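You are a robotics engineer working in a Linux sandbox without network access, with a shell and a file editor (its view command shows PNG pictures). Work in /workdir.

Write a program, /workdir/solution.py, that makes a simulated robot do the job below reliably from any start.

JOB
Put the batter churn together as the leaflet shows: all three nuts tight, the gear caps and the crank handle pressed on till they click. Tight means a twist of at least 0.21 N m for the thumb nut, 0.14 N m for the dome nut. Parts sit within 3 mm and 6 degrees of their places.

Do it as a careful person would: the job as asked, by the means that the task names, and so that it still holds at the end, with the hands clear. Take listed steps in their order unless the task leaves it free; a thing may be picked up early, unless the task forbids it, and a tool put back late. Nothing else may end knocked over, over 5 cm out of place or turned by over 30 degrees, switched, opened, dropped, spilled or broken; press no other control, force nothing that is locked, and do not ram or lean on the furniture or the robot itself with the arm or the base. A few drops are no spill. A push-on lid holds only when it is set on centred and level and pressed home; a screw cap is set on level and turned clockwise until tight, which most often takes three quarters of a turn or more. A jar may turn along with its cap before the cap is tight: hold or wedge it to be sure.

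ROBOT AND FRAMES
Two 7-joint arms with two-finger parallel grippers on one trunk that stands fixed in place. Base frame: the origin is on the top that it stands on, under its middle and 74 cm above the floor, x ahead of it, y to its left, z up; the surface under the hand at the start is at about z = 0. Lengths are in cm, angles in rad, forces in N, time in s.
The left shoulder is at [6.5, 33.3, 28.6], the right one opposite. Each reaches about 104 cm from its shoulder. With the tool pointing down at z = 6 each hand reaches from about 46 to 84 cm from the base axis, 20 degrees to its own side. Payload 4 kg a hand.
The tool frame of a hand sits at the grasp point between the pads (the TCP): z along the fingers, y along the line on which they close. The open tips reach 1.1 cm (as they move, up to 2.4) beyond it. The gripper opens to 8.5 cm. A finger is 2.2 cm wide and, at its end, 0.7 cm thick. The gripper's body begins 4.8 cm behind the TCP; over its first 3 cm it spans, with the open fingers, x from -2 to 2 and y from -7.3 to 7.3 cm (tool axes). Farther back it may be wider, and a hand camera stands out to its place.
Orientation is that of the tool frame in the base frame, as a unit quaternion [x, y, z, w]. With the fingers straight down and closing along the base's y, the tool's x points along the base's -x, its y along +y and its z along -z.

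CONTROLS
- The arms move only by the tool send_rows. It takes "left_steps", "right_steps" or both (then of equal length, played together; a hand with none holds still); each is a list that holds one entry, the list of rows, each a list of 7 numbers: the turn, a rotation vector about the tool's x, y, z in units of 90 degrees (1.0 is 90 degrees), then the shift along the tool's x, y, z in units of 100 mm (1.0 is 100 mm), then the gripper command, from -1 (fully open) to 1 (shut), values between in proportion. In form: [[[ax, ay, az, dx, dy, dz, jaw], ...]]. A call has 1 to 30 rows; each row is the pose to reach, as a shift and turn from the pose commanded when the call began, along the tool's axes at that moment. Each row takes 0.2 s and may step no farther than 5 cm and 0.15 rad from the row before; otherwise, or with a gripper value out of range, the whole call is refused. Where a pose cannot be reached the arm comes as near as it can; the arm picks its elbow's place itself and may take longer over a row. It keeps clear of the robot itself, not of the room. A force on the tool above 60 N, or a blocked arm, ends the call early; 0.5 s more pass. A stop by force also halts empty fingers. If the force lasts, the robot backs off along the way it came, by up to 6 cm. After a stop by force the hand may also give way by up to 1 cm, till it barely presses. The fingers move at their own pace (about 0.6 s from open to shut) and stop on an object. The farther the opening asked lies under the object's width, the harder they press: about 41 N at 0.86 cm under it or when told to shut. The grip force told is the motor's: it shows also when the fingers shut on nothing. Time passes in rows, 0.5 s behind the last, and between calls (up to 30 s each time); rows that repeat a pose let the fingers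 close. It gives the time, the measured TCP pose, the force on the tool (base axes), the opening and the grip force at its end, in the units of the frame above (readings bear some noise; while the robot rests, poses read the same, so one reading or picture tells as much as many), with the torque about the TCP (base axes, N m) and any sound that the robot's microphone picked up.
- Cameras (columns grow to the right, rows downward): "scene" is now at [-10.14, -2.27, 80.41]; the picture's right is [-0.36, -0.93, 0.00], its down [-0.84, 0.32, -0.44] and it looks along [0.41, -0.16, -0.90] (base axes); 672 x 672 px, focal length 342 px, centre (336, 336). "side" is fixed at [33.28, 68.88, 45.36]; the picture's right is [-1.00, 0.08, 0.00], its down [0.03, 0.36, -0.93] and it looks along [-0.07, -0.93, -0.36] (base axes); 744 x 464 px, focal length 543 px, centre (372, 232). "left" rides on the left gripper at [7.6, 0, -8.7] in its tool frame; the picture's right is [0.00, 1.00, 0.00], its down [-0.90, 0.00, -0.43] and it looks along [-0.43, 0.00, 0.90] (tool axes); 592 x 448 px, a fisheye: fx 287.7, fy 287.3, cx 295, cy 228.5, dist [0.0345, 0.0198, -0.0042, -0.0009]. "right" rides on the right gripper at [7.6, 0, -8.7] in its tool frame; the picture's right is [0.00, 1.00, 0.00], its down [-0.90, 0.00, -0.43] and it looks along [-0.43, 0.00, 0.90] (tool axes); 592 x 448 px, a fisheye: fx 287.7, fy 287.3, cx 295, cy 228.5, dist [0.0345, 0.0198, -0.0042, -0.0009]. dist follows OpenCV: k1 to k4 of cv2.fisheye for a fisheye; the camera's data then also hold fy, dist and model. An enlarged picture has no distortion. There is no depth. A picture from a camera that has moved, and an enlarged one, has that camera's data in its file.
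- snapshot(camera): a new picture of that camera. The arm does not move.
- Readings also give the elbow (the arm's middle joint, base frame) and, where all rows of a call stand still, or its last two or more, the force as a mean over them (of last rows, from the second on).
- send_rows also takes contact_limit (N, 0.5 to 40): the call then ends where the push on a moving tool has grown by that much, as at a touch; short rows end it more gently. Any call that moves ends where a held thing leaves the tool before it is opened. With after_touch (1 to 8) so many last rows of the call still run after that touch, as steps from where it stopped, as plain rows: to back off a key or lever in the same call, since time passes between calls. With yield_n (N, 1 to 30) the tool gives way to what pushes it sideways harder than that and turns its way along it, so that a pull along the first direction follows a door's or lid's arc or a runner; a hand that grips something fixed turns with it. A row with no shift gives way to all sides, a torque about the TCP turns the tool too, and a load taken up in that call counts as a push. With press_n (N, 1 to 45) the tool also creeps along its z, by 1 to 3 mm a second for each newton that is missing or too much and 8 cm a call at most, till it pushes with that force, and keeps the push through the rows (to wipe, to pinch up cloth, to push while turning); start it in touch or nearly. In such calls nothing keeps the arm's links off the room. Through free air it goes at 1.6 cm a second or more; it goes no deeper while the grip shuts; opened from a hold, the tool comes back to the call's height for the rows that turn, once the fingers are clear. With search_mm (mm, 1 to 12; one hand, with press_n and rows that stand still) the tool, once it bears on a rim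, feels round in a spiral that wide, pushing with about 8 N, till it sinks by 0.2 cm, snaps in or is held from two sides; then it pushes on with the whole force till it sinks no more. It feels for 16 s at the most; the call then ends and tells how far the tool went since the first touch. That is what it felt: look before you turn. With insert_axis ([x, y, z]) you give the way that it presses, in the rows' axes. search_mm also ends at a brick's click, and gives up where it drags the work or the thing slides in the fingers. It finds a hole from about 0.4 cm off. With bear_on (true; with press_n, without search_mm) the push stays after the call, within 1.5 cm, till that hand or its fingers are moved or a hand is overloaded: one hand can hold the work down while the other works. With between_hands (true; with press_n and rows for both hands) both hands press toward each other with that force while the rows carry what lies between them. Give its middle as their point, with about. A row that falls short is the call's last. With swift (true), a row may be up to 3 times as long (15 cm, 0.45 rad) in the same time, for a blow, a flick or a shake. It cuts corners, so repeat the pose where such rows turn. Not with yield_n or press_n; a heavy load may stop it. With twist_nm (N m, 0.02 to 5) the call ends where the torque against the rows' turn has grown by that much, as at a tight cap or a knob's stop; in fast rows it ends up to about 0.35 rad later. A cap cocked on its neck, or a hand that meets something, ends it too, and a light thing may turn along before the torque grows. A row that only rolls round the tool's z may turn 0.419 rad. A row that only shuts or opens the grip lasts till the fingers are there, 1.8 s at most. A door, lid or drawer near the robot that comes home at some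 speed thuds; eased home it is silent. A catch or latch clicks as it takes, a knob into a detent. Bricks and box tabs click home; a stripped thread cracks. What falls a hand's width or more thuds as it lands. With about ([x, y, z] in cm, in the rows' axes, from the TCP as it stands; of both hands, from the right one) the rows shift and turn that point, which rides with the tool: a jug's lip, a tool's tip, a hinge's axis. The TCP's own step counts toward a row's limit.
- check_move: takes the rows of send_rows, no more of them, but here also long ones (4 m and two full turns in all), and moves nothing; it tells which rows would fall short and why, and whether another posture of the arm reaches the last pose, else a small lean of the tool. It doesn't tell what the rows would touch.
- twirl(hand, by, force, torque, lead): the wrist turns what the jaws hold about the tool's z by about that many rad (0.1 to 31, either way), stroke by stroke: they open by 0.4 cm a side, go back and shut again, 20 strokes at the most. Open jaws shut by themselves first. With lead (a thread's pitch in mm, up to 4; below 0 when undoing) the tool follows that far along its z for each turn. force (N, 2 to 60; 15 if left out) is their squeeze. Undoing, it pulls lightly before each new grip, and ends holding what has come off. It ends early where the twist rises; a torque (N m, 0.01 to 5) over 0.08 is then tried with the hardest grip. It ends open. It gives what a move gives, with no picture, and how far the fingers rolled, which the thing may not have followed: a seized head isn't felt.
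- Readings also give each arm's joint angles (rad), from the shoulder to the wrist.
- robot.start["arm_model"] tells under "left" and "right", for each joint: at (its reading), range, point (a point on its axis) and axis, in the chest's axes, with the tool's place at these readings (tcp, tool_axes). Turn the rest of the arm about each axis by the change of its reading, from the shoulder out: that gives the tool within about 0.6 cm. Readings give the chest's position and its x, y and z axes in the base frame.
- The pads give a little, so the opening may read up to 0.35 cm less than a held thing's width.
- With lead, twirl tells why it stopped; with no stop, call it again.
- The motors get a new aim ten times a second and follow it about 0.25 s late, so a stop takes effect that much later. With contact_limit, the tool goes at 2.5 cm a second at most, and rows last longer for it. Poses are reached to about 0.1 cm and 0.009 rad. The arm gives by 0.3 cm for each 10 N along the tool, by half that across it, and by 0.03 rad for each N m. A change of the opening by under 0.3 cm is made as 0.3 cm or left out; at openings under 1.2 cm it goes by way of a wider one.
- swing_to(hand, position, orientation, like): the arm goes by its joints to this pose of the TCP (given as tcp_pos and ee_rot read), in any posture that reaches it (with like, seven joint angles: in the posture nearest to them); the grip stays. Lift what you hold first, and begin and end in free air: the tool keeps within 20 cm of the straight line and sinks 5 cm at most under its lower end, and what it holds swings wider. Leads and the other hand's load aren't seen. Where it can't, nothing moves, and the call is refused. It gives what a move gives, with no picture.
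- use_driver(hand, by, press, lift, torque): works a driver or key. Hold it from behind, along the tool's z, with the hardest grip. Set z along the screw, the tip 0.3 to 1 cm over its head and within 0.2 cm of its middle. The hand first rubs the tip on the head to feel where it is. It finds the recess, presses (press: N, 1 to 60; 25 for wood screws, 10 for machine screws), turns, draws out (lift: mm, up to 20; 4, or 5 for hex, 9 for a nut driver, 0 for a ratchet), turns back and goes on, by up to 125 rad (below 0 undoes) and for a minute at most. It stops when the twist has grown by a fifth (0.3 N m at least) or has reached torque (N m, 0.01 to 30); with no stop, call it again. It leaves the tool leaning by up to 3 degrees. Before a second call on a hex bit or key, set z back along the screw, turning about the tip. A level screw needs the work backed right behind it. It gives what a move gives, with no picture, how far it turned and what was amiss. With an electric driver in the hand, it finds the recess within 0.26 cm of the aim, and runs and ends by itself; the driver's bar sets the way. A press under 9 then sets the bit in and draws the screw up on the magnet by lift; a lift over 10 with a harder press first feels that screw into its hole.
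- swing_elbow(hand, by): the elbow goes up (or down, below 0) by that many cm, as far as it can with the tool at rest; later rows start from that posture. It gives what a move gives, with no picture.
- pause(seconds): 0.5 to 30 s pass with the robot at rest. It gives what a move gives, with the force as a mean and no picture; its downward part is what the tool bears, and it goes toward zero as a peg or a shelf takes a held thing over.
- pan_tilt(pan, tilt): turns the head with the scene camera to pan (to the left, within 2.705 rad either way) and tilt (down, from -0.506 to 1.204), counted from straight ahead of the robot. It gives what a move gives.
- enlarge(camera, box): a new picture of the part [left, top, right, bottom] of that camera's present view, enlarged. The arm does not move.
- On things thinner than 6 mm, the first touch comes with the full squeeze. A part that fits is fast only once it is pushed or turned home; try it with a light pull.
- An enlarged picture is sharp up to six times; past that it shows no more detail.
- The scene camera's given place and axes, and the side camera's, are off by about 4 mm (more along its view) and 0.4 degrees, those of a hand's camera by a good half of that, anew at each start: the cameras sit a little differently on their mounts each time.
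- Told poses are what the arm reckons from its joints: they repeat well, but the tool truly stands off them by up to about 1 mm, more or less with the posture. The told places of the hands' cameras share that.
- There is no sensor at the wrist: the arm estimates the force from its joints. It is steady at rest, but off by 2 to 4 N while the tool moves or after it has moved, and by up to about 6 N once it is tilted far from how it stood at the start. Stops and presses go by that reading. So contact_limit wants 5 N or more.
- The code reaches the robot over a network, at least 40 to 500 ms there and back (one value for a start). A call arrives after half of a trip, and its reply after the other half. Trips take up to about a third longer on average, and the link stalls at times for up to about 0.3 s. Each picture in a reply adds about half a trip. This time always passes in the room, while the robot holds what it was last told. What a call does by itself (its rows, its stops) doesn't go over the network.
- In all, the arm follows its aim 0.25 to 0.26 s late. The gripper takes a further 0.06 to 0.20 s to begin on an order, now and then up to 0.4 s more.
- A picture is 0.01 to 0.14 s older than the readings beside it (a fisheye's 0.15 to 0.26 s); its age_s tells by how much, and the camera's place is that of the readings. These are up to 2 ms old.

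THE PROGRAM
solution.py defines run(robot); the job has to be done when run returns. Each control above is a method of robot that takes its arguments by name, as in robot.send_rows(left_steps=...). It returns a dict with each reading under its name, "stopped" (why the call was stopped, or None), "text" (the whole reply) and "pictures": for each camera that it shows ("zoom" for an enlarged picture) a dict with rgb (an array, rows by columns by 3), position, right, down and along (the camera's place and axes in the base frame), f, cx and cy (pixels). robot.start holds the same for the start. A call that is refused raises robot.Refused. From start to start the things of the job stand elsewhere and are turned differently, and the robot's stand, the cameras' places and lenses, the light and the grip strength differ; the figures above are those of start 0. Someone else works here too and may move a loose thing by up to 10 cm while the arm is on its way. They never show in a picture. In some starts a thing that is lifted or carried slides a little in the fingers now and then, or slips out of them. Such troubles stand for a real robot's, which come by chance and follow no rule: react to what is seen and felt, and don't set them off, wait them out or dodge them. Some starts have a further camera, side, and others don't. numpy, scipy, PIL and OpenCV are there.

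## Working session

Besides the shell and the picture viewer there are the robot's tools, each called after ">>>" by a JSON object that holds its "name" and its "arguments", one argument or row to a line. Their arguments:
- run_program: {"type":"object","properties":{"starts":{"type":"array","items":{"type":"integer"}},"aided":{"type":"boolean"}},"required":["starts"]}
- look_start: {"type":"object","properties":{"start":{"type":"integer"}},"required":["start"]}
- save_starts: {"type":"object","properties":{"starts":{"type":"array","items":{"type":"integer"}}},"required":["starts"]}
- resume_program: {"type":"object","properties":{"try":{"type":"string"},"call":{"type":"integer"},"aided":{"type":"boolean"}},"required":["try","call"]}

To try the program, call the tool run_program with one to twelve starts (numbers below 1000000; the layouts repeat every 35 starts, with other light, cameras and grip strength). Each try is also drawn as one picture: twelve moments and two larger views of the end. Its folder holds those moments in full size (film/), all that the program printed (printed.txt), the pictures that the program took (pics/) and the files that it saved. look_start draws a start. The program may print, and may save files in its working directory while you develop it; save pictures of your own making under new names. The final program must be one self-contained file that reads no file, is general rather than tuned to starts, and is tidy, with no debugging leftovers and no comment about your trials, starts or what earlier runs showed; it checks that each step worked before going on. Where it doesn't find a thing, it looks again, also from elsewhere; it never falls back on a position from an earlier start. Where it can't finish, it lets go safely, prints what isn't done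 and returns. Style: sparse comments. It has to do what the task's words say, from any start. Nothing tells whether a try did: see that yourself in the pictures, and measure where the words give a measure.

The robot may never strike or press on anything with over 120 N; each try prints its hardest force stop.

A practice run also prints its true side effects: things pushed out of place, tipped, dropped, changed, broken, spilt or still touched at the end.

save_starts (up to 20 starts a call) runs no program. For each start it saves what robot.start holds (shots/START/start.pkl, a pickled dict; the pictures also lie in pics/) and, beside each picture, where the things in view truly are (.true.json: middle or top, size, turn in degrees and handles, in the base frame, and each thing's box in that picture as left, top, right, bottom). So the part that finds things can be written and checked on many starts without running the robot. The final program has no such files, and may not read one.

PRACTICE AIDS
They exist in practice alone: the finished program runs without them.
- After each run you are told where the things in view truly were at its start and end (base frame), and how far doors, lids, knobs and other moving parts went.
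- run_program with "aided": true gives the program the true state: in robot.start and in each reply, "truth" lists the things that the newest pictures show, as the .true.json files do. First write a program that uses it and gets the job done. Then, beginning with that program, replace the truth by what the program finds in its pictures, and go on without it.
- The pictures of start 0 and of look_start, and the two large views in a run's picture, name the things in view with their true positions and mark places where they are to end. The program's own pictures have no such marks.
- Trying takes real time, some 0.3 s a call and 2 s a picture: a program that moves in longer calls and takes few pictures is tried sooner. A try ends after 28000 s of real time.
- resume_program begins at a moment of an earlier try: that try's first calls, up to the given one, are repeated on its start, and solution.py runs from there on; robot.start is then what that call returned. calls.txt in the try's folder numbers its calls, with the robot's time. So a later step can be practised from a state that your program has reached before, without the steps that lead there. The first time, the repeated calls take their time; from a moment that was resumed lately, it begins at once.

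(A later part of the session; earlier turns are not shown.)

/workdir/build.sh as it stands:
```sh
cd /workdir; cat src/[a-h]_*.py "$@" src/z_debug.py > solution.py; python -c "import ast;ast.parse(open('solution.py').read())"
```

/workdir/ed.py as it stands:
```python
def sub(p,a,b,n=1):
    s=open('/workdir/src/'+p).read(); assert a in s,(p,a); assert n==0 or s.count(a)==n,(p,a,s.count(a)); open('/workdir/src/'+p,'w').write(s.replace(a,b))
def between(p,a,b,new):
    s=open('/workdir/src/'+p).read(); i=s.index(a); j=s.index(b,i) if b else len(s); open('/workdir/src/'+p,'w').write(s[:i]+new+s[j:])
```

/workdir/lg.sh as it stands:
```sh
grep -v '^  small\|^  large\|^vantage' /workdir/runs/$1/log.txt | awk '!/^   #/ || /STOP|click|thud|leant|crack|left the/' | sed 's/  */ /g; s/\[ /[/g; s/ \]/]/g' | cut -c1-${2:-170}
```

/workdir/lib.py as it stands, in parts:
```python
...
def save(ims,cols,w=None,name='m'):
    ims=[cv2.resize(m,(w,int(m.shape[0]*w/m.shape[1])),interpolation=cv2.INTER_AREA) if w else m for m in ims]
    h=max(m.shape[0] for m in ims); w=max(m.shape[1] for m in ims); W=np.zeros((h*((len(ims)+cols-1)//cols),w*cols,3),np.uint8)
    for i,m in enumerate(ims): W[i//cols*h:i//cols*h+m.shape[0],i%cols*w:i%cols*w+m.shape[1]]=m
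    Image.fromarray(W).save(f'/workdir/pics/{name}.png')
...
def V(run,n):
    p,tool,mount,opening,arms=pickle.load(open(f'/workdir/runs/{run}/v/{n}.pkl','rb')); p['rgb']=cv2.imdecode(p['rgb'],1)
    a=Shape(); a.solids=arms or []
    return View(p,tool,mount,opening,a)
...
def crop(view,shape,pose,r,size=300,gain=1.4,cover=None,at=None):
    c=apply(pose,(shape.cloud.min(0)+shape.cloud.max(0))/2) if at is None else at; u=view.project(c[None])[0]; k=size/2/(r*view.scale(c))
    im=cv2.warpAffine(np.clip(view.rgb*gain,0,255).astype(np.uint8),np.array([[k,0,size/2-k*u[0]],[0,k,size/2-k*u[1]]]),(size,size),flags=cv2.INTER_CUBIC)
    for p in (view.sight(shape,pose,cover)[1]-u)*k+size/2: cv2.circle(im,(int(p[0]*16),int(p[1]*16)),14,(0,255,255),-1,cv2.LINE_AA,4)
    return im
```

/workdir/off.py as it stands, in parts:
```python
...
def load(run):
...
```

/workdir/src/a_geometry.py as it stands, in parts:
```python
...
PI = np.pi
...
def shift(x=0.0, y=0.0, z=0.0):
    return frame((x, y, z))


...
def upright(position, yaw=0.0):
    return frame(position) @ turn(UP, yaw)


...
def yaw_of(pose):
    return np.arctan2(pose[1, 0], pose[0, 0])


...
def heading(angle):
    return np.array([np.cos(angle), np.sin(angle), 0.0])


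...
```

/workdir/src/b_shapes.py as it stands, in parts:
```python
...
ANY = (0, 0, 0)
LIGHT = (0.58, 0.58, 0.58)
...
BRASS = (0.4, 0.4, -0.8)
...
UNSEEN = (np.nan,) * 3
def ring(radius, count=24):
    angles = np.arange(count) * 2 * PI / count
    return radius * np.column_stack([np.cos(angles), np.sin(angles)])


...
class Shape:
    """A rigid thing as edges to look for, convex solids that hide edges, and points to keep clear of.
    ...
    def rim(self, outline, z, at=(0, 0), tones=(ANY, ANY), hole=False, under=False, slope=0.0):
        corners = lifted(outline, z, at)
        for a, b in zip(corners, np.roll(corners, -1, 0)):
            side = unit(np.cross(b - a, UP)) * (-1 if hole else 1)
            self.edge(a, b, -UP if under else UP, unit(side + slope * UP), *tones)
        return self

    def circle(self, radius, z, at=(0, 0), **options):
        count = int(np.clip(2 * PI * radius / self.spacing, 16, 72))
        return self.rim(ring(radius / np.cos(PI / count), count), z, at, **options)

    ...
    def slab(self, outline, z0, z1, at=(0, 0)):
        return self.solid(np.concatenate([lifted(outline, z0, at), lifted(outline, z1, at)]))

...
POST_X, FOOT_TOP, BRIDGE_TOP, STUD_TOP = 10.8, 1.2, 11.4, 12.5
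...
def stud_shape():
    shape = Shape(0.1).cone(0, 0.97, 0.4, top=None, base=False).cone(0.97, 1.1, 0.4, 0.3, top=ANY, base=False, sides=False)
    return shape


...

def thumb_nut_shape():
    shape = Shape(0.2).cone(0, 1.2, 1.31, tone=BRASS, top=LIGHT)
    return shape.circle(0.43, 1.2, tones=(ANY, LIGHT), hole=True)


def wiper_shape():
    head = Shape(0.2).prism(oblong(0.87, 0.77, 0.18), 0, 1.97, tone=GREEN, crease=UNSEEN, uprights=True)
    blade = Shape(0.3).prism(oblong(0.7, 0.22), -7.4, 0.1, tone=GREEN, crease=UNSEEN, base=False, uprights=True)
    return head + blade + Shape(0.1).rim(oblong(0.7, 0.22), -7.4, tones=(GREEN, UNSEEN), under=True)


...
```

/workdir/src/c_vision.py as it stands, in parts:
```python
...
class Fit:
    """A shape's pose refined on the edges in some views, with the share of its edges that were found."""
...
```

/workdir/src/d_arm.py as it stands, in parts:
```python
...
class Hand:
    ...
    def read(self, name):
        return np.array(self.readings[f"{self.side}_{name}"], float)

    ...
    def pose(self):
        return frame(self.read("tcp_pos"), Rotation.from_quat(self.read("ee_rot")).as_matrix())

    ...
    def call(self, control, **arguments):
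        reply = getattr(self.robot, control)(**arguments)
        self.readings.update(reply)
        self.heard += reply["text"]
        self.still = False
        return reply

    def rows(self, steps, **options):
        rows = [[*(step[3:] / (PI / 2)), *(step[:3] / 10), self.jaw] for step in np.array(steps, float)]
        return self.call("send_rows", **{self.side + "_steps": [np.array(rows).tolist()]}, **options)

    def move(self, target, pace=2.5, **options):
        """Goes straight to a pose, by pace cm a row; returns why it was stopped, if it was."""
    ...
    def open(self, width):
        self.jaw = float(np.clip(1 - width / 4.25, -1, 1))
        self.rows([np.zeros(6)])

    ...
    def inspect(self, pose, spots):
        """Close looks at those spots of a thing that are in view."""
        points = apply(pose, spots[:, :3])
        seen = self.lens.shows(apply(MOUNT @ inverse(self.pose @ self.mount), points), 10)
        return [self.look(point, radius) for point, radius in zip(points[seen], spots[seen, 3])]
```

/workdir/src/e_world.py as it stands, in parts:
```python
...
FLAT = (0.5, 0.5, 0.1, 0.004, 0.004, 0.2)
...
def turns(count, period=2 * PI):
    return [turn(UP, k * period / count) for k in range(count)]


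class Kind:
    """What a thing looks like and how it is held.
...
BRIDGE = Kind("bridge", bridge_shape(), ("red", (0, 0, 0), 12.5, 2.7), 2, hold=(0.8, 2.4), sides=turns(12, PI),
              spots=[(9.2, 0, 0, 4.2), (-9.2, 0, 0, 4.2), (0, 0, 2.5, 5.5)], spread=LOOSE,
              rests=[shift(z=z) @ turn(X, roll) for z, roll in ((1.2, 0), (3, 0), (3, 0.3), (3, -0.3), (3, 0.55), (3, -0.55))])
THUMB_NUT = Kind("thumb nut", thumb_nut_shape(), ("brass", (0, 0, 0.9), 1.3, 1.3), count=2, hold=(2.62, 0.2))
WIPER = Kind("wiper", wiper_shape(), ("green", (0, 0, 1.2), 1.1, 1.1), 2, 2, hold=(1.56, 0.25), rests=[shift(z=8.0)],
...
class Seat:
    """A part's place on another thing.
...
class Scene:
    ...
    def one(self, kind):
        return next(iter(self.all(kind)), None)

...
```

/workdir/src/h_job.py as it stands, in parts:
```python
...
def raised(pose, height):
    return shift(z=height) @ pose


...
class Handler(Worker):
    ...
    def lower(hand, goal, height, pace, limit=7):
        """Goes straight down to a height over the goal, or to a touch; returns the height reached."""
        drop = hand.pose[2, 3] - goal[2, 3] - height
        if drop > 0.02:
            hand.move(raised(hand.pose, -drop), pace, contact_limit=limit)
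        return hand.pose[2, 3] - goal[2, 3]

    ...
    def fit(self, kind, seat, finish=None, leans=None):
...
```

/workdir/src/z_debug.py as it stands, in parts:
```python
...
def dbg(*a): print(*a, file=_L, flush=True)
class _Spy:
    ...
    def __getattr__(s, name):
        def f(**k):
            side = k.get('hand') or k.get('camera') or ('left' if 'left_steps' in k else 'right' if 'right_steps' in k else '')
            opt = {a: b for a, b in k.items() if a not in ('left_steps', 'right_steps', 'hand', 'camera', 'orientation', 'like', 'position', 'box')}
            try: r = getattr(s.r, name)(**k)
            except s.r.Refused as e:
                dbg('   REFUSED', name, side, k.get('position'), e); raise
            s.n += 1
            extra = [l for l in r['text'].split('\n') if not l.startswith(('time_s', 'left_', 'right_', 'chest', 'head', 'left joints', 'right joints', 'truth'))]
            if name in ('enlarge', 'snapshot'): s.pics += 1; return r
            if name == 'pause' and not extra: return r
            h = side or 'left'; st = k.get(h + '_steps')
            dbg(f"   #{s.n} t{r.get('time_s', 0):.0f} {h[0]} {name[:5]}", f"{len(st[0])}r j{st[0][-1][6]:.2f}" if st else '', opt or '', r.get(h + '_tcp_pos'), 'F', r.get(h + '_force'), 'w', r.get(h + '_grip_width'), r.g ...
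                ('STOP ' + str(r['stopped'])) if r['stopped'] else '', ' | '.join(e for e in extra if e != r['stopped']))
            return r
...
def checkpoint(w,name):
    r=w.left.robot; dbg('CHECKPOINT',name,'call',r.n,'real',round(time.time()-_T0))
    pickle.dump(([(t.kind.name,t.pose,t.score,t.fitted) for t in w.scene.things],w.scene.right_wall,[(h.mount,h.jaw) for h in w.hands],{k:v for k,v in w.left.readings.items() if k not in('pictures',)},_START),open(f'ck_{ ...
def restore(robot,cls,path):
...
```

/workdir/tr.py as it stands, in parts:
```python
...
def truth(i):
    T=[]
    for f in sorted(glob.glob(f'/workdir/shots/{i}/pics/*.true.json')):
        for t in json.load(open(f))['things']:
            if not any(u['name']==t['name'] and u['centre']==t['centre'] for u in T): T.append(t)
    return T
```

```bash
cd /workdir && sh lg.sh 010_start0 200; ls runs/010_start0 runs/010_start0/film start0/pics; cat runs/010_start0/printed.txt
```

```text
===== bowl left 0.09 lean 0.12 [46.32 12.96 4.57]
far bowl 2 0.58 138 [-0.3 -0.12 0.01 0. -0. 0.04]
near 3 0.64 251 [46.02 12.85 -0.02] tilt 0.004 sd [0.18 0.16 0.44]
grip 0.27 [0.02 -0.01 0.07 0. -0. 0.]
held 4 0.82 83 [0.01 0.32 -0.05 0.01 0.01 -0.01] free 0.87 [0.06 0.15 -1.17 0.07 0. -0.03]
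track 5 0.86 176 [0.04 -0.59 -0.02 -0.01 0. -0.02]
seat 6 0.72 220 [-0.04 0.63 0.32 -0. 0. 0.] sd [0.04 0.16 0.06]
held 10 0.78 85 [-0. 0.21 -0.04 -0.02 0.02 -0.] free 0.83 [0.02 -0.19 -1.35 0.05 0.01 -0.01]
lined [-0.03 0.04 0.51 0.02 -0.01 -0.03]
 #35 t232 l send_ 10r j1.00 {'contact_limit': 7} [33.0, -11.45, 8.9] F [0.8, -1.2, -1.9] w 0.27 36.3 STOP stopped in row 10 (left hand): the force on the tool changed by as much as was asked; the comm
inserted 0.15 [-0.25 -0.27 -1.54 0. 0.04 0.]
confirm 11 0.74 118 [0.36 0.18 1.1 0.03 0.02 0.] [26.67 -16.35 1.49]
CHECKPOINT bowl call 39 real 172
===== bridge left 0.05 lean 0.0 [18.58 11.48 3.8]
far bridge 12 0.87 362 [-0.1 0.06 0.23 -0. 0. -0.01]
near 17 0.71 687 [18.51 11.52 1.57] tilt 0.032 sd [0.04 0.03 0.09]
grip 0.8 [0.04 0. 0.04 0. 0.01 0.]
held 18 0.72 243 [-0.02 0.08 -0.08 -0.03 -0.06 0.03] free 0.72 [0.02 0.07 -0.14 -0.03 -0.06 0.03]
track 21 0.78 239 [0.35 -0.38 -0.03 -0. -0. 0.03]
seat 22 0.69 243 [-0.42 0.96 0.28 0. -0.01 -0.01] sd [0.08 0.05 0.08]
held 26 0.71 245 [-0.11 0.38 -0.12 0.01 0.01 0.1] free 0.7 [-0.06 0.37 -0.2 0.01 0.01 0.1]
lined [-0.46 -0.14 -0.15 0.01 0.01 0.02]
inserted -0.036 [0.75 0.33 0.37 -0.01 0.01 0.02]
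confirm 29 0.78 286 [0.39 0.17 0.01 0.03 -0.02 0.01] [26.63 -16.4 11.39]
CHECKPOINT bridge call 87 real 247
real 247 cpu 8 calls 87 pics 30
runs/010_start0:
calls.txt
ck_bowl.pkl
ck_bridge.pkl
film
film.png
log.txt
pics
printed.txt
solution.py
v

runs/010_start0/film:
00_0s.png
01_20s.png
02_47s.png
03_64s.png
04_83s.png
05_108s.png
06_130s.png
07_155s.png
08_182s.png
09_215s.png
10_256s.png
11_299s.png

start0/pics:
000_left.json
000_left.png
000_right.json
000_right.png
000_scene.json
000_scene.png
000_side.json
000_side.png
```

```bash
cd /workdir && ls pics | head -50; cat tr.py; python -c "
from tr import truth
for t in truth(0): print({k:v for k,v in t.items() if k!='box'})
"
```

```text
a.png
b.png
c.png
d.png
e.png
f.png
g.png
h.png
m.png
m1.png
m2.png
import json,glob,pickle,numpy as np
def truth(i):
    T=[]
    for f in sorted(glob.glob(f'/workdir/shots/{i}/pics/*.true.json')):
        for t in json.load(open(f))['things']:
            if not any(u['name']==t['name'] and u['centre']==t['centre'] for u in T): T.append(t)
    return T
{'name': 'churn foot', 'centre': [26.6, -16.4, 6.3], 'size': [26.0, 15.0, 12.5], 'yaw': 82.0, 'tilt': 0, 'foot_top_z': [0.0, 12.5]}
{'name': 'steel mixing bowl', 'centre': [46.1, 12.8, 3.8], 'size': [16.6, 16.3, 7.6], 'yaw': -68.0, 'tilt': 0, 'foot_top_z': [0.0, 7.6]}
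{'name': 'churn bridge', 'centre': [18.4, 11.5, 4.1], 'size': [25.0, 5.4, 7.4], 'yaw': -150.0, 'tilt': 2, 'foot_top_z': [0.0, 8.1]}
{'name': 'wire beater', 'centre': [44.0, -14.0, 1.8], 'size': [3.8, 3.8, 12.1], 'yaw': 98.0, 'tilt': 88, 'foot_top_z': [-0.4, 3.9]}
{'name': 'bowl wiper', 'centre': [44.5, -54.1, 5.3], 'size': [1.8, 1.6, 9.4], 'yaw': -88.0, 'tilt': 0, 'foot_top_z': [0.6, 10.0]}
{'name': 'small gear', 'centre': [26.2, -43.6, 1.3], 'size': [2.3, 2.3, 1.8], 'yaw': -105.0, 'tilt': 0, 'foot_top_z': [0.4, 2.2]}
{'name': 'wire beater', 'centre': [43.2, -28.0, 1.8], 'size': [3.8, 3.8, 12.1], 'yaw': 133.0, 'tilt': 88, 'foot_top_z': [-0.4, 3.9]}
{'name': 'bowl wiper', 'centre': [44.7, -59.6, 5.3], 'size': [1.8, 1.6, 9.4], 'yaw': -88.0, 'tilt': 0, 'foot_top_z': [0.6, 10.0]}
{'name': 'small gear', 'centre': [24.7, -49.0, 1.3], 'size': [2.3, 2.3, 1.8], 'yaw': -105.0, 'tilt': 0, 'foot_top_z': [0.4, 2.2]}
{'name': 'large gear', 'centre': [31.3, -56.8, 2.7], 'size': [4.2, 4.2, 4.5], 'yaw': -105.0, 'tilt': 0, 'foot_top_z': [0.4, 4.9]}
{'name': 'crank arm', 'centre': [26.8, -64.9, 1.7], 'size': [8.2, 3.0, 2.5], 'yaw': -105.0, 'tilt': 0, 'foot_top_z': [0.4, 2.9]}
{'name': 'gear cap', 'centre': [31.3, -44.9, 1.1], 'size': [1.6, 1.6, 1.3], 'yaw': -105.0, 'tilt': 0, 'foot_top_z': [0.4, 1.7]}
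{'name': 'thumb nut', 'centre': [23.3, -54.4, 1.0], 'size': [2.8, 2.7, 1.2], 'yaw': -105.0, 'tilt': 0, 'foot_top_z': [0.4, 1.6]}
{'name': 'gear cap', 'centre': [30.0, -49.8, 1.1], 'size': [1.6, 1.6, 1.3], 'yaw': -105.0, 'tilt': 0, 'foot_top_z': [0.4, 1.7]}
{'name': 'thumb nut', 'centre': [21.8, -60.0, 1.0], 'size': [2.8, 2.7, 1.2], 'yaw': -105.0, 'tilt': 0, 'foot_top_z': [0.4, 1.6]}
{'name': 'crank handle', 'centre': [20.4, -65.5, 2.2], 'size': [2.5, 2.4, 3.6], 'yaw': -105.0, 'tilt': 0, 'foot_top_z': [0.4, 4.0]}
```

View /workdir/runs/010_start0/film/11_299s.png

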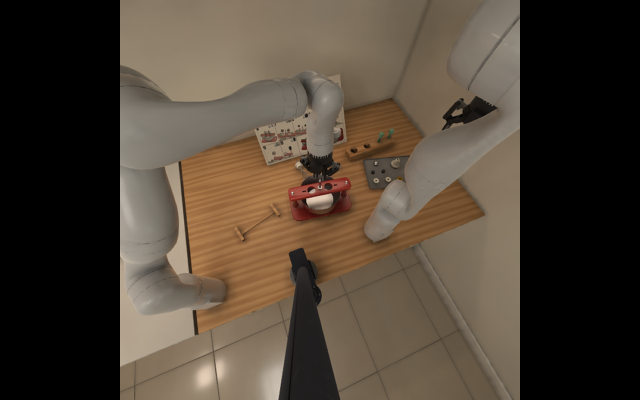

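```bash
cd /workdir && cat > src/x_job.py <<'E'
def screw(w):
    def f(hand, goal, seat):
        r=w.lower(hand, goal, seat.entry-0.3, 0.08)
        dbg('touch', r)
        checkpoint(w,'touch')
        for k in range(3):
            rep=hand.call('twirl', hand=hand.side, by=12.0, force=15, torque=0.3, lead=1.25)
            dbg('h', hand.pose[2,3]-goal[2,3], hand.joints, rep['text'])
            hand.inspect(goal@hand.grip, THUMB_NUT.spots)
            if rep['stopped'] or 'tight' in rep['text']: break
    return f
def run(robot):
    w=restore(robot,Handler,'010_start0/ck_bridge.pkl')
    bridge=w.scene.one(BRIDGE)
    w.fit(THUMB_NUT,Seat(bridge,shift(POST_X),1.1,[(0,0,0.5,1.8)],stud_shape()),screw(w),(0,))
    checkpoint(w,'nut1')
E
sh build.sh src/x_job.py
```

```text
(no output)
```

>>> {"name": "resume_program", "arguments": {
  "try": "010_start0",
  "call": 187
}}

```text
start 0: the program ran to its end; ended at 535 s after 47 calls; force stops 0; side effects: none; picture: runs/011_start0/film.png
truly, at the start (base frame, cm): churn foot middle [26.6, -16.4, 6.3], turned 82.0 degrees; steel mixing bowl middle [46.1, 12.8, 3.8], turned -68.0 degrees; churn bridge middle [18.4, 11.5, 4.1], turned -150.0 degrees; wire beater middle [44.0, -14.0, 1.8], turned 98.0 degrees; bowl wiper middle [44.5, -54.1, 5.3], turned -88.0 degrees; small gear middle [26.2, -43.6, 1.3], turned -105.0 degrees; wire beater middle [43.2, -28.0, 1.8], turned 133.0 degrees; bowl wiper middle [44.7, -59.6, 5.3], turned -88.0 degrees; small gear middle [24.7, -49.0, 1.3], turned -105.0 degrees; large gear middle [31.3, -56.8, 2.7], turned -105.0 degrees; crank arm middle [26.8, -64.9, 1.7], turned -105.0 degrees; gear cap middle [31.3, -44.9, 1.1], turned -105.0 degrees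; thumb nut middle [23.3, -54.4, 1.0], turned -105.0 degrees; gear cap middle [30.0, -49.8, 1.1], turned -105.0 degrees; thumb nut middle [21.8, -60.0, 1.0], turned -105.0 degrees; crank handle middle [20.4, -65.5, 2.2], turned -105.0 degrees
truly, at the end (base frame, cm): churn foot middle [26.6, -16.4, 6.3], turned 82.0 degrees; steel mixing bowl middle [26.6, -16.3, 5.2], turned -113.0 degrees; churn bridge middle [26.7, -16.4, 13.9], turned -98.0 degrees; wire beater middle [44.0, -14.0, 1.8], turned 98.0 degrees; bowl wiper middle [44.5, -54.1, 5.3], turned -88.0 degrees; small gear middle [26.2, -43.6, 1.3], turned -105.0 degrees; wire beater middle [43.2, -28.0, 1.8], turned 133.0 degrees; bowl wiper middle [44.7, -59.6, 5.3], turned -88.0 degrees; small gear middle [24.7, -49.0, 1.3], turned -105.0 degrees; large gear middle [31.3, -56.8, 2.7], turned -105.0 degrees; crank arm middle [26.8, -64.9, 1.7], turned -105.0 degrees; gear cap middle [31.3, -44.9, 1.1], turned -105.0 degrees; thumb nut middle [28.1, -5.7, 12.0], turned 32.0 degrees; gear cap middle [30.0, -49.8, 1.1], turned -105.0 degrees; thumb nut middle [21.8, -60.0, 1.0], turned -105.0 degrees; crank handle middle [20.4, -65.5, 2.2], turned -105.0 degrees
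```

```bash
cd /workdir && cat runs/011_start0/log.txt | sed 's/  */ /g' | cut -c1-420
```

```text
===== thumb nut right 1.54 lean 0.0 [ 23.47 -54.47 1. ]
 #1 t303 l swing [48.26, 17.09, 26.72] F [0.4, -1.4, 1.9] w 1.71 0.1 
 #2 t306 l swing [38.42, 48.65, 29.99] F [-0.3, -2.5, -0.8] w 1.71 0.1 
 #3 t309 l swing [14.99, 56.29, 34.99] F [1.4, -2.4, 0.5] w 1.71 0.0 
 #4 t311 r send_ 1r j-0.02 [15.12, -56.31, 34.98] F [0.2, -1.0, 0.6] w 4.37 0.1 
 #5 t314 r swing [16.46, -50.95, 13.62] F [-0.1, -0.1, 0.2] w 4.37 0.1 
far thumb nut 2 0.48 81 [-0.16 0.1 0. 0. -0. 0.02]
 #8 t318 r send_ 5r j-0.02 [23.38, -54.38, 4.56] F [-1.2, 0.2, 0.8] w 4.37 0.1 
near 3 0.48 166 [ 23.31 -54.38 0.35] tilt 0.001 sd [0.06 0.07 0.13]
 #11 t321 r send_ 1r j-0.02 [23.28, -54.4, 4.68] F [-0.8, -0.2, 0.5] w 4.37 0.1 
 #12 t323 r send_ 5r j-0.02 {'contact_limit': 9} [23.29, -54.39, 2.85] F [-0.7, -0.5, 0.6] w 4.37 0.1 
 #13 t325 r send_ 1r j1.00 [23.29, -54.39, 2.86] F [-0.5, -0.7, 0.7] w 2.77 41.0 
grip 2.77 [-0. 0.02 0.04 0. -0. -0.01]
 #14 t327 r send_ 6r j1.00 [23.31, -54.37, 8.36] F [-0.2, -0.4, -0.1] w 2.77 40.8 
held 4 0.47 86 [-0.05 -0.2 0.01 -0. 0.14 -0. ] free 0.48 [-0.73 -0.2 0.86 -0.14 0.04 -0. ]
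 #17 t331 r swing [27.74, -45.45, 16.34] F [-0.3, -0.4, -0.6] w 2.77 40.9 
 #18 t334 r swing [32.17, -26.55, 20.23] F [-0.8, 0.3, -1.0] w 2.77 40.9 
 #19 t337 r swing [21.03, -9.16, 24.58] F [1.0, 0.1, -0.9] w 2.77 40.8 
track 5 0.62 438 [ 0.29 -0.23 -0.08 0.02 0. -0.07]
 #23 t342 r send_ 7r j1.00 [28.21, -5.71, 18.44] F [0.5, -0.8, -1.3] w 2.77 40.6 
seat 6 0.68 54 [-0.14 1.03 -0.28 0. 0. -0. ] sd [0.05 0.09 0.21]
 #26 t345 r send_ 3r j1.00 [28.02, -5.75, 15.51] F [0.1, 0.5, 0.1] w 2.77 41.0 
held 8 0.51 86 [-0.2 -0.17 -0.02 -0.05 -0.07 0. ] free 0.54 [-0.54 -0.12 0.46 -0.17 -0.13 0. ]
 #29 t348 r send_ 1r j1.00 [28.01, -5.71, 15.33] F [0.5, 0.4, 0.1] w 2.77 41.5 
 #30 t349 r send_ 1r j1.00 [28.03, -5.69, 15.3] F [0.5, 0.9, 0.1] w 2.77 41.0 
 #31 t350 r send_ 1r j1.00 [28.03, -5.7, 15.29] F [0.5, 0.9, 0.0] w 2.77 40.9 
 #32 t351 r send_ 1r j1.00 [28.15, -5.75, 15.29] F [0.3, 0.0, -0.3] w 2.77 40.6 
 #33 t352 r send_ 1r j1.00 [28.02, -5.65, 15.35] F [0.1, -0.1, 0.0] w 2.77 40.6 
lined [-0.32 -0.58 -0.37 0.02 0.05 0.03]
 #34 t355 r send_ 9r j1.00 {'contact_limit': 7} [28.04, -5.66, 14.68] F [0.1, -1.0, 0.1] w 2.77 40.9 
touch 0.8178969765372806
CHECKPOINT touch call 34 real 167
 #35 t406 r twirl {'by': 12.0, 'force': 15, 'torque': 0.3, 'lead': 1.25} [28.05, -5.73, 14.45] F [-0.1, 0.4, -0.4] w 4.1 0.0 fingers rolled: 12.008 | strokes: 5
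h 0.5878969765372801 [ 1.66 0.48 1.07 2.09 -0.57 0.88 -2.71] time_s: 405.9
left_tcp_pos: [15.03, 56.3, 34.98]
left_ee_rot: [0.826, 0.564, -0.002, 0.001]
left_force: [1.9, -2.2, 0.6]
left_mean force: [1.71, -2.26, 0.51]
left_ft_torque: [0.33, 0.44, -0.16]
left_grip_width: 1.71
left_gripper_force: 0.1
left_joint angles: [-1.145, -0.145, 0.051, 1.852, 0.007, 1.438, -0.005]
left_elbow: [3.0, 27.7, 70.22]
right_tcp_pos: [28.05, -5.73, 14.45]
right_ee_rot: [-0.338, 0.941, 0.008, 0.0]
right_force: [-0.1, 0.4, -0.4]
right_mean force: [-0.16, 0.24, -0.76]
right_ft_torque: [-0.03, -0.01, 0.07]
right_grip_width: 4.1
right_gripper_force: 0.0
right_joint angles: [1.656, 0.48, 1.068, 2.094, -0.572, 0.883, -2.705]
right_elbow: [5.19, -13.09, 65.59]
chest position: [0.01, 0.01, 28.59]
chest axes: [[1.0, 0.0, 0.0], [0.0, 1.0, 0.0], [0.0, 0.0, 1.0]]
head pan, tilt: [-0.368, 1.112]
fingers rolled: 12.008
strokes: 5
 #38 t467 r twirl {'by': 12.0, 'force': 15, 'torque': 0.3, 'lead': 1.25} [28.1, -5.7, 14.22] F [-0.8, 0.3, 0.2] w 4.07 0.1 fingers rolled: 12.008 | strokes: 5
h 0.3578969765372815 [ 1.53 0.42 0.88 2.1 -0.47 0.82 -2.25] time_s: 467.1
left_tcp_pos: [15.03, 56.29, 34.98]
left_ee_rot: [0.826, 0.564, -0.002, 0.001]
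left_force: [1.8, -2.4, 0.3]
left_mean force: [1.86, -2.28, 0.44]
left_ft_torque: [0.35, 0.42, -0.18]
left_grip_width: 1.71
left_gripper_force: 0.1
left_joint angles: [-1.145, -0.145, 0.051, 1.852, 0.007, 1.438, -0.005]
left_elbow: [3.0, 27.7, 70.22]
right_tcp_pos: [28.1, -5.7, 14.22]
right_ee_rot: [-0.587, 0.809, 0.01, 0.004]
right_force: [-0.8, 0.3, 0.2]
right_mean force: [-0.8, 0.27, 0.25]
right_ft_torque: [0.03, -0.11, 0.12]
right_grip_width: 4.07
right_gripper_force: 0.1
right_joint angles: [1.534, 0.419, 0.88, 2.098, -0.475, 0.817, -2.251]
right_elbow: [7.4, -15.49, 66.8]
chest position: [0.01, 0.01, 28.59]
chest axes: [[1.0, 0.0, 0.0], [0.0, 1.0, 0.0], [0.0, 0.0, 1.0]]
head pan, tilt: [-0.368, 1.112]
fingers rolled: 12.008
strokes: 5
 #41 t529 r twirl {'by': 12.0, 'force': 15, 'torque': 0.3, 'lead': 1.25} [28.04, -5.7, 14.05] F [-1.8, -1.1, -0.6] w 4.07 0.0 fingers rolled: 12.008 | strokes: 5
h 0.18789697653728155 [ 1.42 0.37 0.72 2.11 -0.39 0.76 -1.78] time_s: 528.7
left_tcp_pos: [15.03, 56.29, 34.98]
left_ee_rot: [0.826, 0.564, -0.002, 0.001]
left_force: [2.2, -2.4, 0.3]
left_mean force: [2.12, -2.6, 0.26]
left_ft_torque: [0.34, 0.48, -0.18]
left_grip_width: 1.71
left_gripper_force: 0.1
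left_joint angles: [-1.143, -0.145, 0.052, 1.852, 0.007, 1.438, -0.005]
left_elbow: [3.0, 27.7, 70.22]
right_tcp_pos: [28.04, -5.7, 14.05]
right_ee_rot: [0.788, -0.615, -0.01, -0.014]
right_force: [-1.8, -1.1, -0.6]
right_mean force: [-1.9, -1.08, -0.56]
right_ft_torque: [0.12, -0.17, 0.08]
right_grip_width: 4.07
right_gripper_force: 0.0
right_joint angles: [1.424, 0.374, 0.717, 2.11, -0.394, 0.759, -1.778]
right_elbow: [9.01, -17.5, 67.61]
chest position: [0.01, 0.01, 28.59]
chest axes: [[1.0, 0.0, 0.0], [0.0, 1.0, 0.0], [0.0, 0.0, 1.0]]
head pan, tilt: [-0.368, 1.112]
fingers rolled: 12.008
strokes: 5
 #44 t532 r send_ 1r j0.17 [28.04, -5.7, 14.05] F [-1.8, -1.1, -0.6] w 3.5 0.1 
 #45 t533 r send_ 4r j0.17 [28.03, -5.75, 16.77] F [-1.3, -0.8, -0.9] w 3.5 0.1 
confirm 12 0.43 67 [-0.04 0.09 -2.21 -0.04 -0.01 -0. ] [28.05 -5.6 11.33]
CHECKPOINT nut1 call 47 real 344
real 344 cpu 5 calls 47 pics 11
```

```bash
cd /workdir && cat > t1.py <<'E'
exec(open('lib.py').read())
ims=[np.clip(V('011_start0',n).rgb*1.3,0,255).astype(np.uint8) for n in (2,3,4,6,7,8,9,10,11,12)]
save(ims,5,400)
E
python t1.py
```

```text
(no output)
```

View /workdir/pics/m.png

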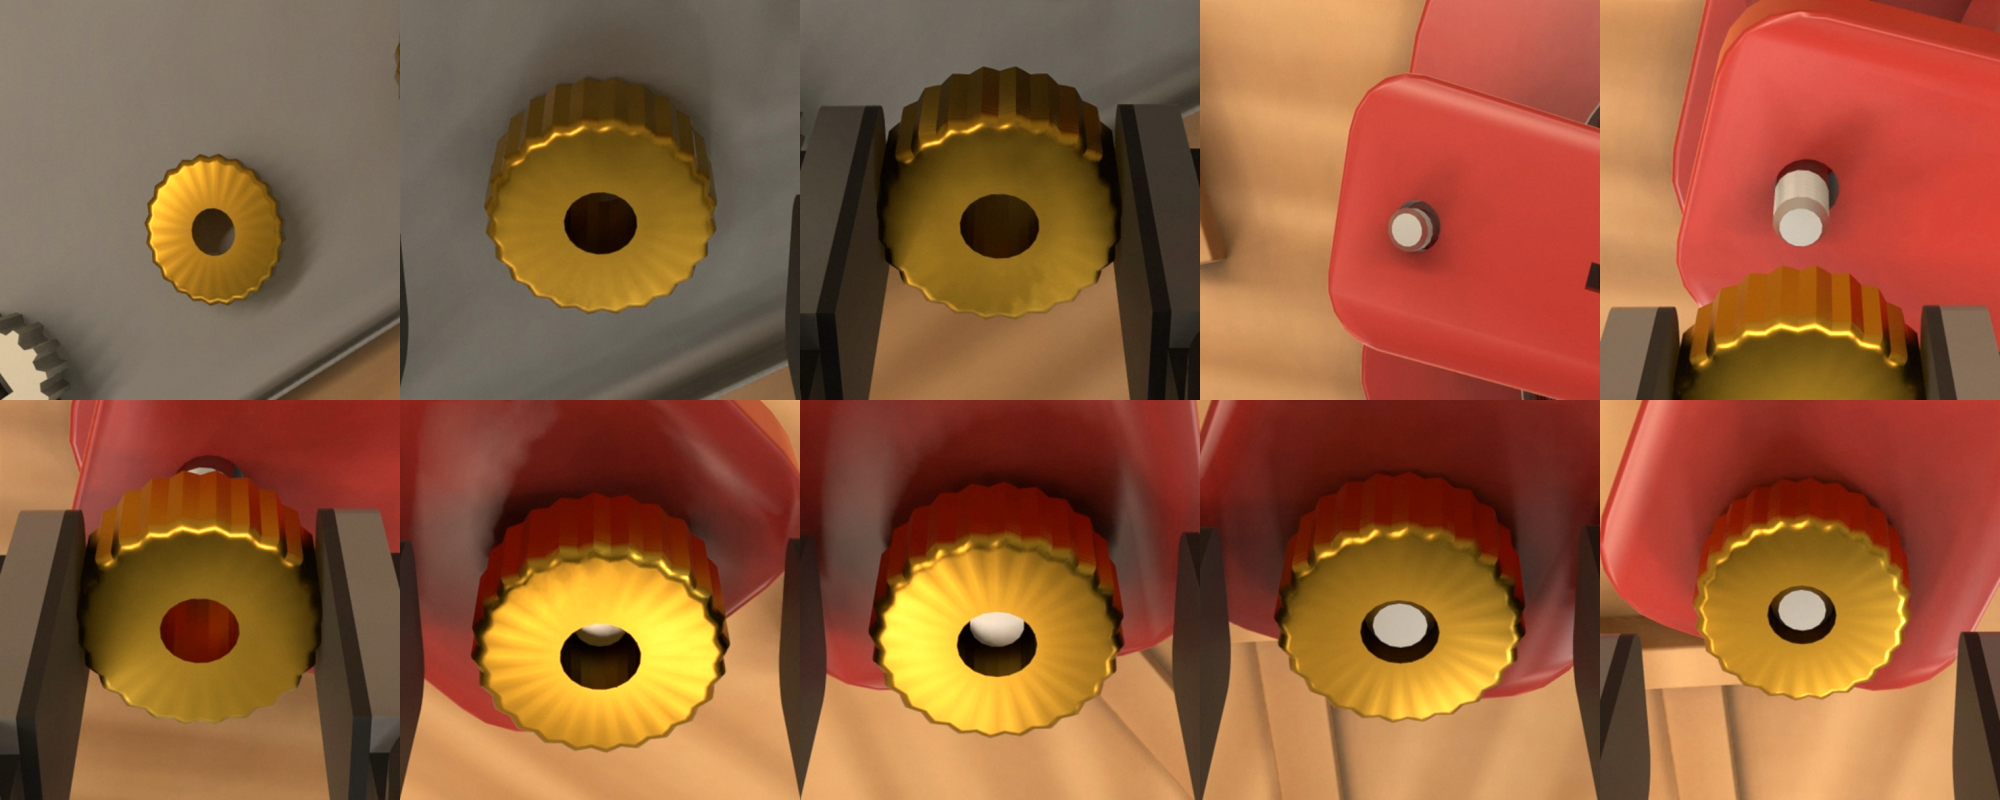

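```bash
cd /workdir && cat > t1.py <<'E'
exec(open('lib.py').read())
def knurl(root,tip,count): return np.array([r*heading((k+p)*2*PI/count)[:2] for k in range(count) for p,r in ((0,tip),(0.5,root))])
def mk(root,tip,hole,h):
    s=Shape(0.1).slab(ring(1.33,16),0,1.2).rim(knurl(root,tip,24),h,tones=(BRASS,UNSEEN)).rim(knurl(root,tip,24),0,tones=(BRASS,UNSEEN),under=True)
    return s.circle(hole,1.2,tones=(ANY,LIGHT),hole=True)
run='011_start0'
import pickle
mounts=pickle.load(open('runs/010_start0/ck_bridge.pkl','rb'))[2]
vs=[V(run,2),V(run,3)]
p0=upright((23.31,-54.38,0.4))
for root,tip,hole,h in [(1.3,1.4,0.43,1.2),(1.3,1.4,0.43,1.15),(1.28,1.38,0.43,1.15),(1.32,1.42,0.43,1.15),(1.3,1.4,0.45,1.15),(1.3,1.4,0.41,1.15),(1.3,1.38,0.43,1.15),(1.32,1.4,0.43,1.15),(1.3,1.4,0.43,1.1)]:
    s=mk(root,tip,hole,h)
    f=max((Fit(s,vs,p0@t,FLAT,0.15) for t in turns(6,PI/12)),key=lambda f:f.score)
    print(root,tip,hole,h,round(f.score,2),f.count,f.pose[:3,3],np.degrees(yaw_of(f.pose)))
s=mk(1.3,1.4,0.43,1.15); ims=[]
for n in (9,10,11,12):
    v=V(run,n)
    f=max((Fit(s,[v],upright((28.05,-5.69,z))@t,(0.3,0.3,0.5,0.004,0.004,0.2),0.2) for t in turns(6,PI/12) for z in (11.4,11.6,11.8,12.0)),key=lambda f:f.score)
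    print(n,round(f.score,2),f.count,f.pose[:3,3],f.doubt[:3]); ims.append(crop(v,s,f.pose,2,400,1.1))
save(ims,4)
E
python t1.py
```

```text
1.3 1.4 0.43 1.2 0.58 267 [ 23.3  -54.37   0.34] 7.741237703704957
1.3 1.4 0.43 1.15 0.72 267 [ 23.3  -54.37   0.33] 7.98329775442695
1.28 1.38 0.43 1.15 0.69 261 [ 23.31 -54.37   0.35] 8.012493963028362
1.32 1.42 0.43 1.15 0.53 268 [ 23.3  -54.36   0.28] 8.025172886135522
1.3 1.4 0.45 1.15 0.65 269 [ 23.3  -54.37   0.31] 7.859078161783787
1.3 1.4 0.41 1.15 0.64 263 [ 23.3  -54.37   0.31] 8.02680183798678
1.3 1.38 0.43 1.15 0.78 162 [ 23.3  -54.37   0.34] 7.973018547233911
1.32 1.4 0.43 1.15 0.66 162 [ 23.3  -54.37   0.33] 8.12554678765332
1.3 1.4 0.43 1.1 0.78 258 [ 23.3  -54.37   0.36] 7.897193856392327
9 0.76 121 [28.16 -5.62 11.75] [0.01 0.01 0.02]
10 0.76 122 [28.14 -5.58 11.5 ] [0.01 0.01 0.02]
11 0.78 123 [28.03 -5.51 11.22] [0.   0.02 0.02]
12 0.78 123 [28.06 -5.61 11.31] [0.   0.02 0.02]
```

View /workdir/pics/m.png

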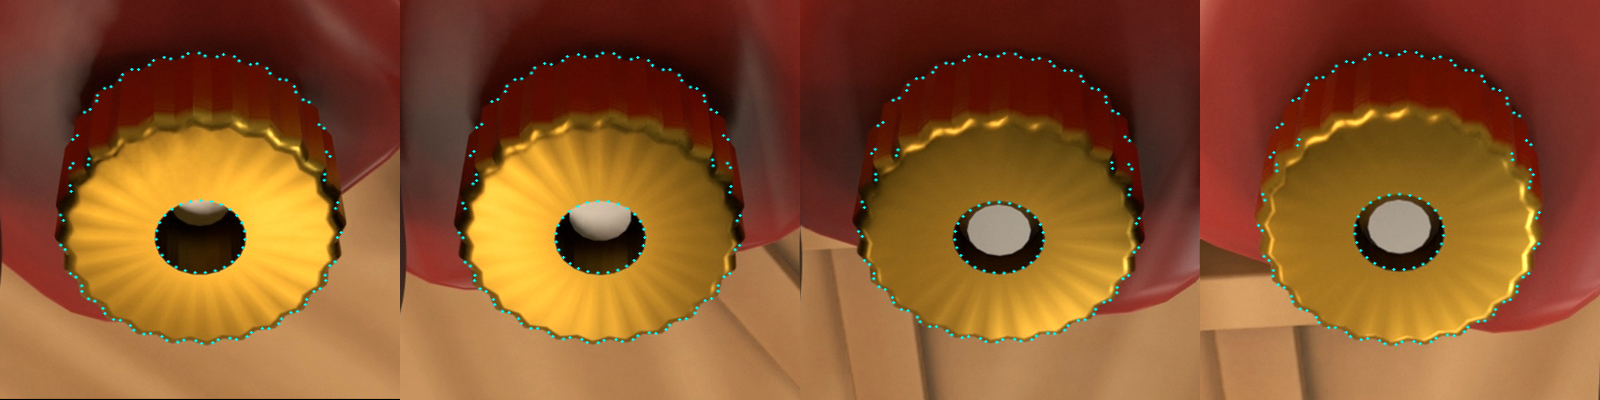

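```bash
cd /workdir && python - <<'E'
from ed import *
sub('z_debug.py',"('STOP ' + str(r['stopped'])) if r['stopped'] else '',","('J',r.get(h+'_joint angles'),'T',r.get(h+'_ft_torque')) if name=='twirl' or 'twist_nm' in k else '', ('STOP ' + str(r['stopped'])) if r['stopped'] else '',")
between('b_shapes.py','def thumb_nut_shape','def wiper_shape','''def thumb_nut_shape():
    knurl = ring(1, 48) * np.tile((1.39, 1.3), 24)[:, None]
    shape = Shape(0.1).rim(knurl, 1.12, tones=(BRASS, UNSEEN)).rim(knurl, 0.02, tones=(BRASS, UNSEEN), under=True)
    return shape.circle(0.43, 1.2, tones=(ANY, LIGHT), hole=True) + Shape(0.2).slab(ring(1.32, 16), 0, 1.2)


''')
sub('e_world.py','''THUMB_NUT = Kind("thumb nut", thumb_nut_shape(), ("brass", (0, 0, 0.9), 1.3, 1.3), count=2, hold=(2.62, 0.2))''','''THUMB_NUT = Kind("thumb nut", thumb_nut_shape(), ("brass", (0, 0, 0.9), 1.3, 1.3), count=2, hold=(2.76, 0.2),
                 twins=turns(4, PI / 12), leans=(0,))''')
E
cat > src/x_job.py <<'E'
def run(robot):
    w=restore(robot,Handler,'011_start0/ck_touch.pkl')
    hand=w.right
    dbg(hand.joints)
    hand.move(raised(hand.pose,-0.5),0.08,contact_limit=6)
    for k in range(3):
        rep=hand.call('twirl', hand=hand.side, by=31.0, force=15, torque=0.3, lead=1.5)
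        dbg({k:v for k,v in rep.items() if not k.startswith(('left','right','chest','head','text','pictures','truth'))})
        r=robot.snapshot(camera='right'); dbg([t for t in r.get('truth',[]) if 'nut' in t['name']])
        if rep['fingers rolled']<30: break
    rep=hand.call('twirl', hand=hand.side, by=2.0, force=15, torque=0.3, lead=1.5)
    hand.open(0)
    dbg(hand.read('ft_torque'))
    hand.rows([[0,0,0,0,0,0.02*(k+1)] for k in range(15)],twist_nm=0.3)
    hand.open(4)
E
sh build.sh src/x_job.py
```

```text
(no output)
```

>>> {"name": "resume_program", "arguments": {
  "try": "011_start0",
  "call": 221,
  "aided": true
}}

```text
start 0: the program ran to its end; ended at 451 s after 7 calls; force stops 0; side effects: none; picture: runs/012_start0/film.png
truly, at the start (base frame, cm): churn foot middle [26.6, -16.4, 6.3], turned 82.0 degrees; steel mixing bowl middle [46.1, 12.8, 3.8], turned -68.0 degrees; churn bridge middle [18.4, 11.5, 4.1], turned -150.0 degrees; wire beater middle [44.0, -14.0, 1.8], turned 98.0 degrees; bowl wiper middle [44.5, -54.1, 5.3], turned -88.0 degrees; small gear middle [26.2, -43.6, 1.3], turned -105.0 degrees; wire beater middle [43.2, -28.0, 1.8], turned 133.0 degrees; bowl wiper middle [44.7, -59.6, 5.3], turned -88.0 degrees; small gear middle [24.7, -49.0, 1.3], turned -105.0 degrees; large gear middle [31.3, -56.8, 2.7], turned -105.0 degrees; crank arm middle [26.8, -64.9, 1.7], turned -105.0 degrees; gear cap middle [31.3, -44.9, 1.1], turned -105.0 degrees; thumb nut middle [23.3, -54.4, 1.0], turned -105.0 degrees; gear cap middle [30.0, -49.8, 1.1], turned -105.0 degrees; thumb nut middle [21.8, -60.0, 1.0], turned -105.0 degrees; crank handle middle [20.4, -65.5, 2.2], turned -105.0 degrees
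truly, at the end (base frame, cm): churn foot middle [26.6, -16.4, 6.3], turned 82.0 degrees; steel mixing bowl middle [26.6, -16.3, 5.2], turned -113.0 degrees; churn bridge middle [26.7, -16.4, 13.9], turned -98.0 degrees; wire beater middle [44.0, -14.0, 1.8], turned 98.0 degrees; bowl wiper middle [44.5, -54.1, 5.3], turned -88.0 degrees; small gear middle [26.2, -43.6, 1.3], turned -105.0 degrees; wire beater middle [43.2, -28.0, 1.8], turned 133.0 degrees; bowl wiper middle [44.7, -59.6, 5.3], turned -88.0 degrees; small gear middle [24.7, -49.0, 1.3], turned -105.0 degrees; large gear middle [31.3, -56.8, 2.7], turned -105.0 degrees; crank arm middle [26.8, -64.9, 1.7], turned -105.0 degrees; gear cap middle [31.3, -44.9, 1.1], turned -105.0 degrees; thumb nut middle [28.1, -5.7, 12.4], turned -23.0 degrees; gear cap middle [30.0, -49.8, 1.1], turned -105.0 degrees; thumb nut middle [21.8, -60.0, 1.0], turned -105.0 degrees; crank handle middle [20.4, -65.5, 2.2], turned -105.0 degrees
```

```bash
cd /workdir && cat runs/012_start0/log.txt | sed 's/  */ /g' | cut -c1-620
```

```text
[ 0.75 0.33 -0.16 2.05 0.07 0.76 -0.83]
 #1 t356 r send_ 7r j1.00 {'contact_limit': 6} [28.04, -5.69, 14.64] F [-0.1, -0.6, 0.8] w 2.77 40.6 STOP stopped in row 2 (right hand): the force on the tool changed by as much as was asked; the commanded pose now lies on the row's line, as far along as the tool got 
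 #2 t422 r twirl {'by': 31.0, 'force': 15, 'torque': 0.3, 'lead': 1.5} [28.08, -5.74, 14.4] F [-0.6, -0.8, -0.3] w 4.22 0.1 ('J', [1.836, 0.806, 1.552, 2.107, -0.904, 1.196, -3.06], 'T', [0.16, -0.04, -0.04]) fingers rolled: 15.882 | strokes: 6
{'stopped': None, 'time_s': 422.4, 'fingers rolled': 15.882, 'strokes': 6}
[{'name': 'thumb nut', 'centre': [28.1, -5.7, 12.4], 'size': [2.8, 2.7, 1.2], 'yaw': 107.0, 'tilt': 0, 'foot_top_z': [11.8, 13.0]}, {'name': 'thumb nut', 'centre': [21.8, -60.0, 1.0], 'size': [2.8, 2.7, 1.2], 'yaw': -105.0, 'tilt': 0, 'foot_top_z': [0.4, 1.6]}]
 #4 t444 r twirl {'by': 2.0, 'force': 15, 'torque': 0.3, 'lead': 1.5} [28.03, -5.72, 14.43] F [0.0, 0.6, 0.4] w 4.03 0.0 ('J', [1.836, 0.749, 1.494, 2.107, -0.862, 1.133, -3.009], 'T', [-0.04, 0.09, 0.11]) fingers rolled: 2.007 | strokes: 2
 #5 t445 r send_ 1r j1.00 [28.04, -5.73, 14.43] F [-0.1, 0.5, 0.5] w 2.77 41.1 
[-0.05 0.08 0.08]
 #6 t449 r send_ 15r j1.00 {'twist_nm': 0.3} [28.04, -5.71, 14.42] F [-1.7, -3.0, 0.9] w 2.77 40.6 ('J', [1.824, 1.084, 1.81, 2.103, -1.049, 1.508, -3.058], 'T', [0.02, 0.01, 0.06]) 
 #7 t451 r send_ 1r j0.06 [28.07, -5.6, 14.43] F [-0.3, -0.1, 0.8] w 4.03 0.0 
real 159 cpu 1 calls 7 pics 1
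```

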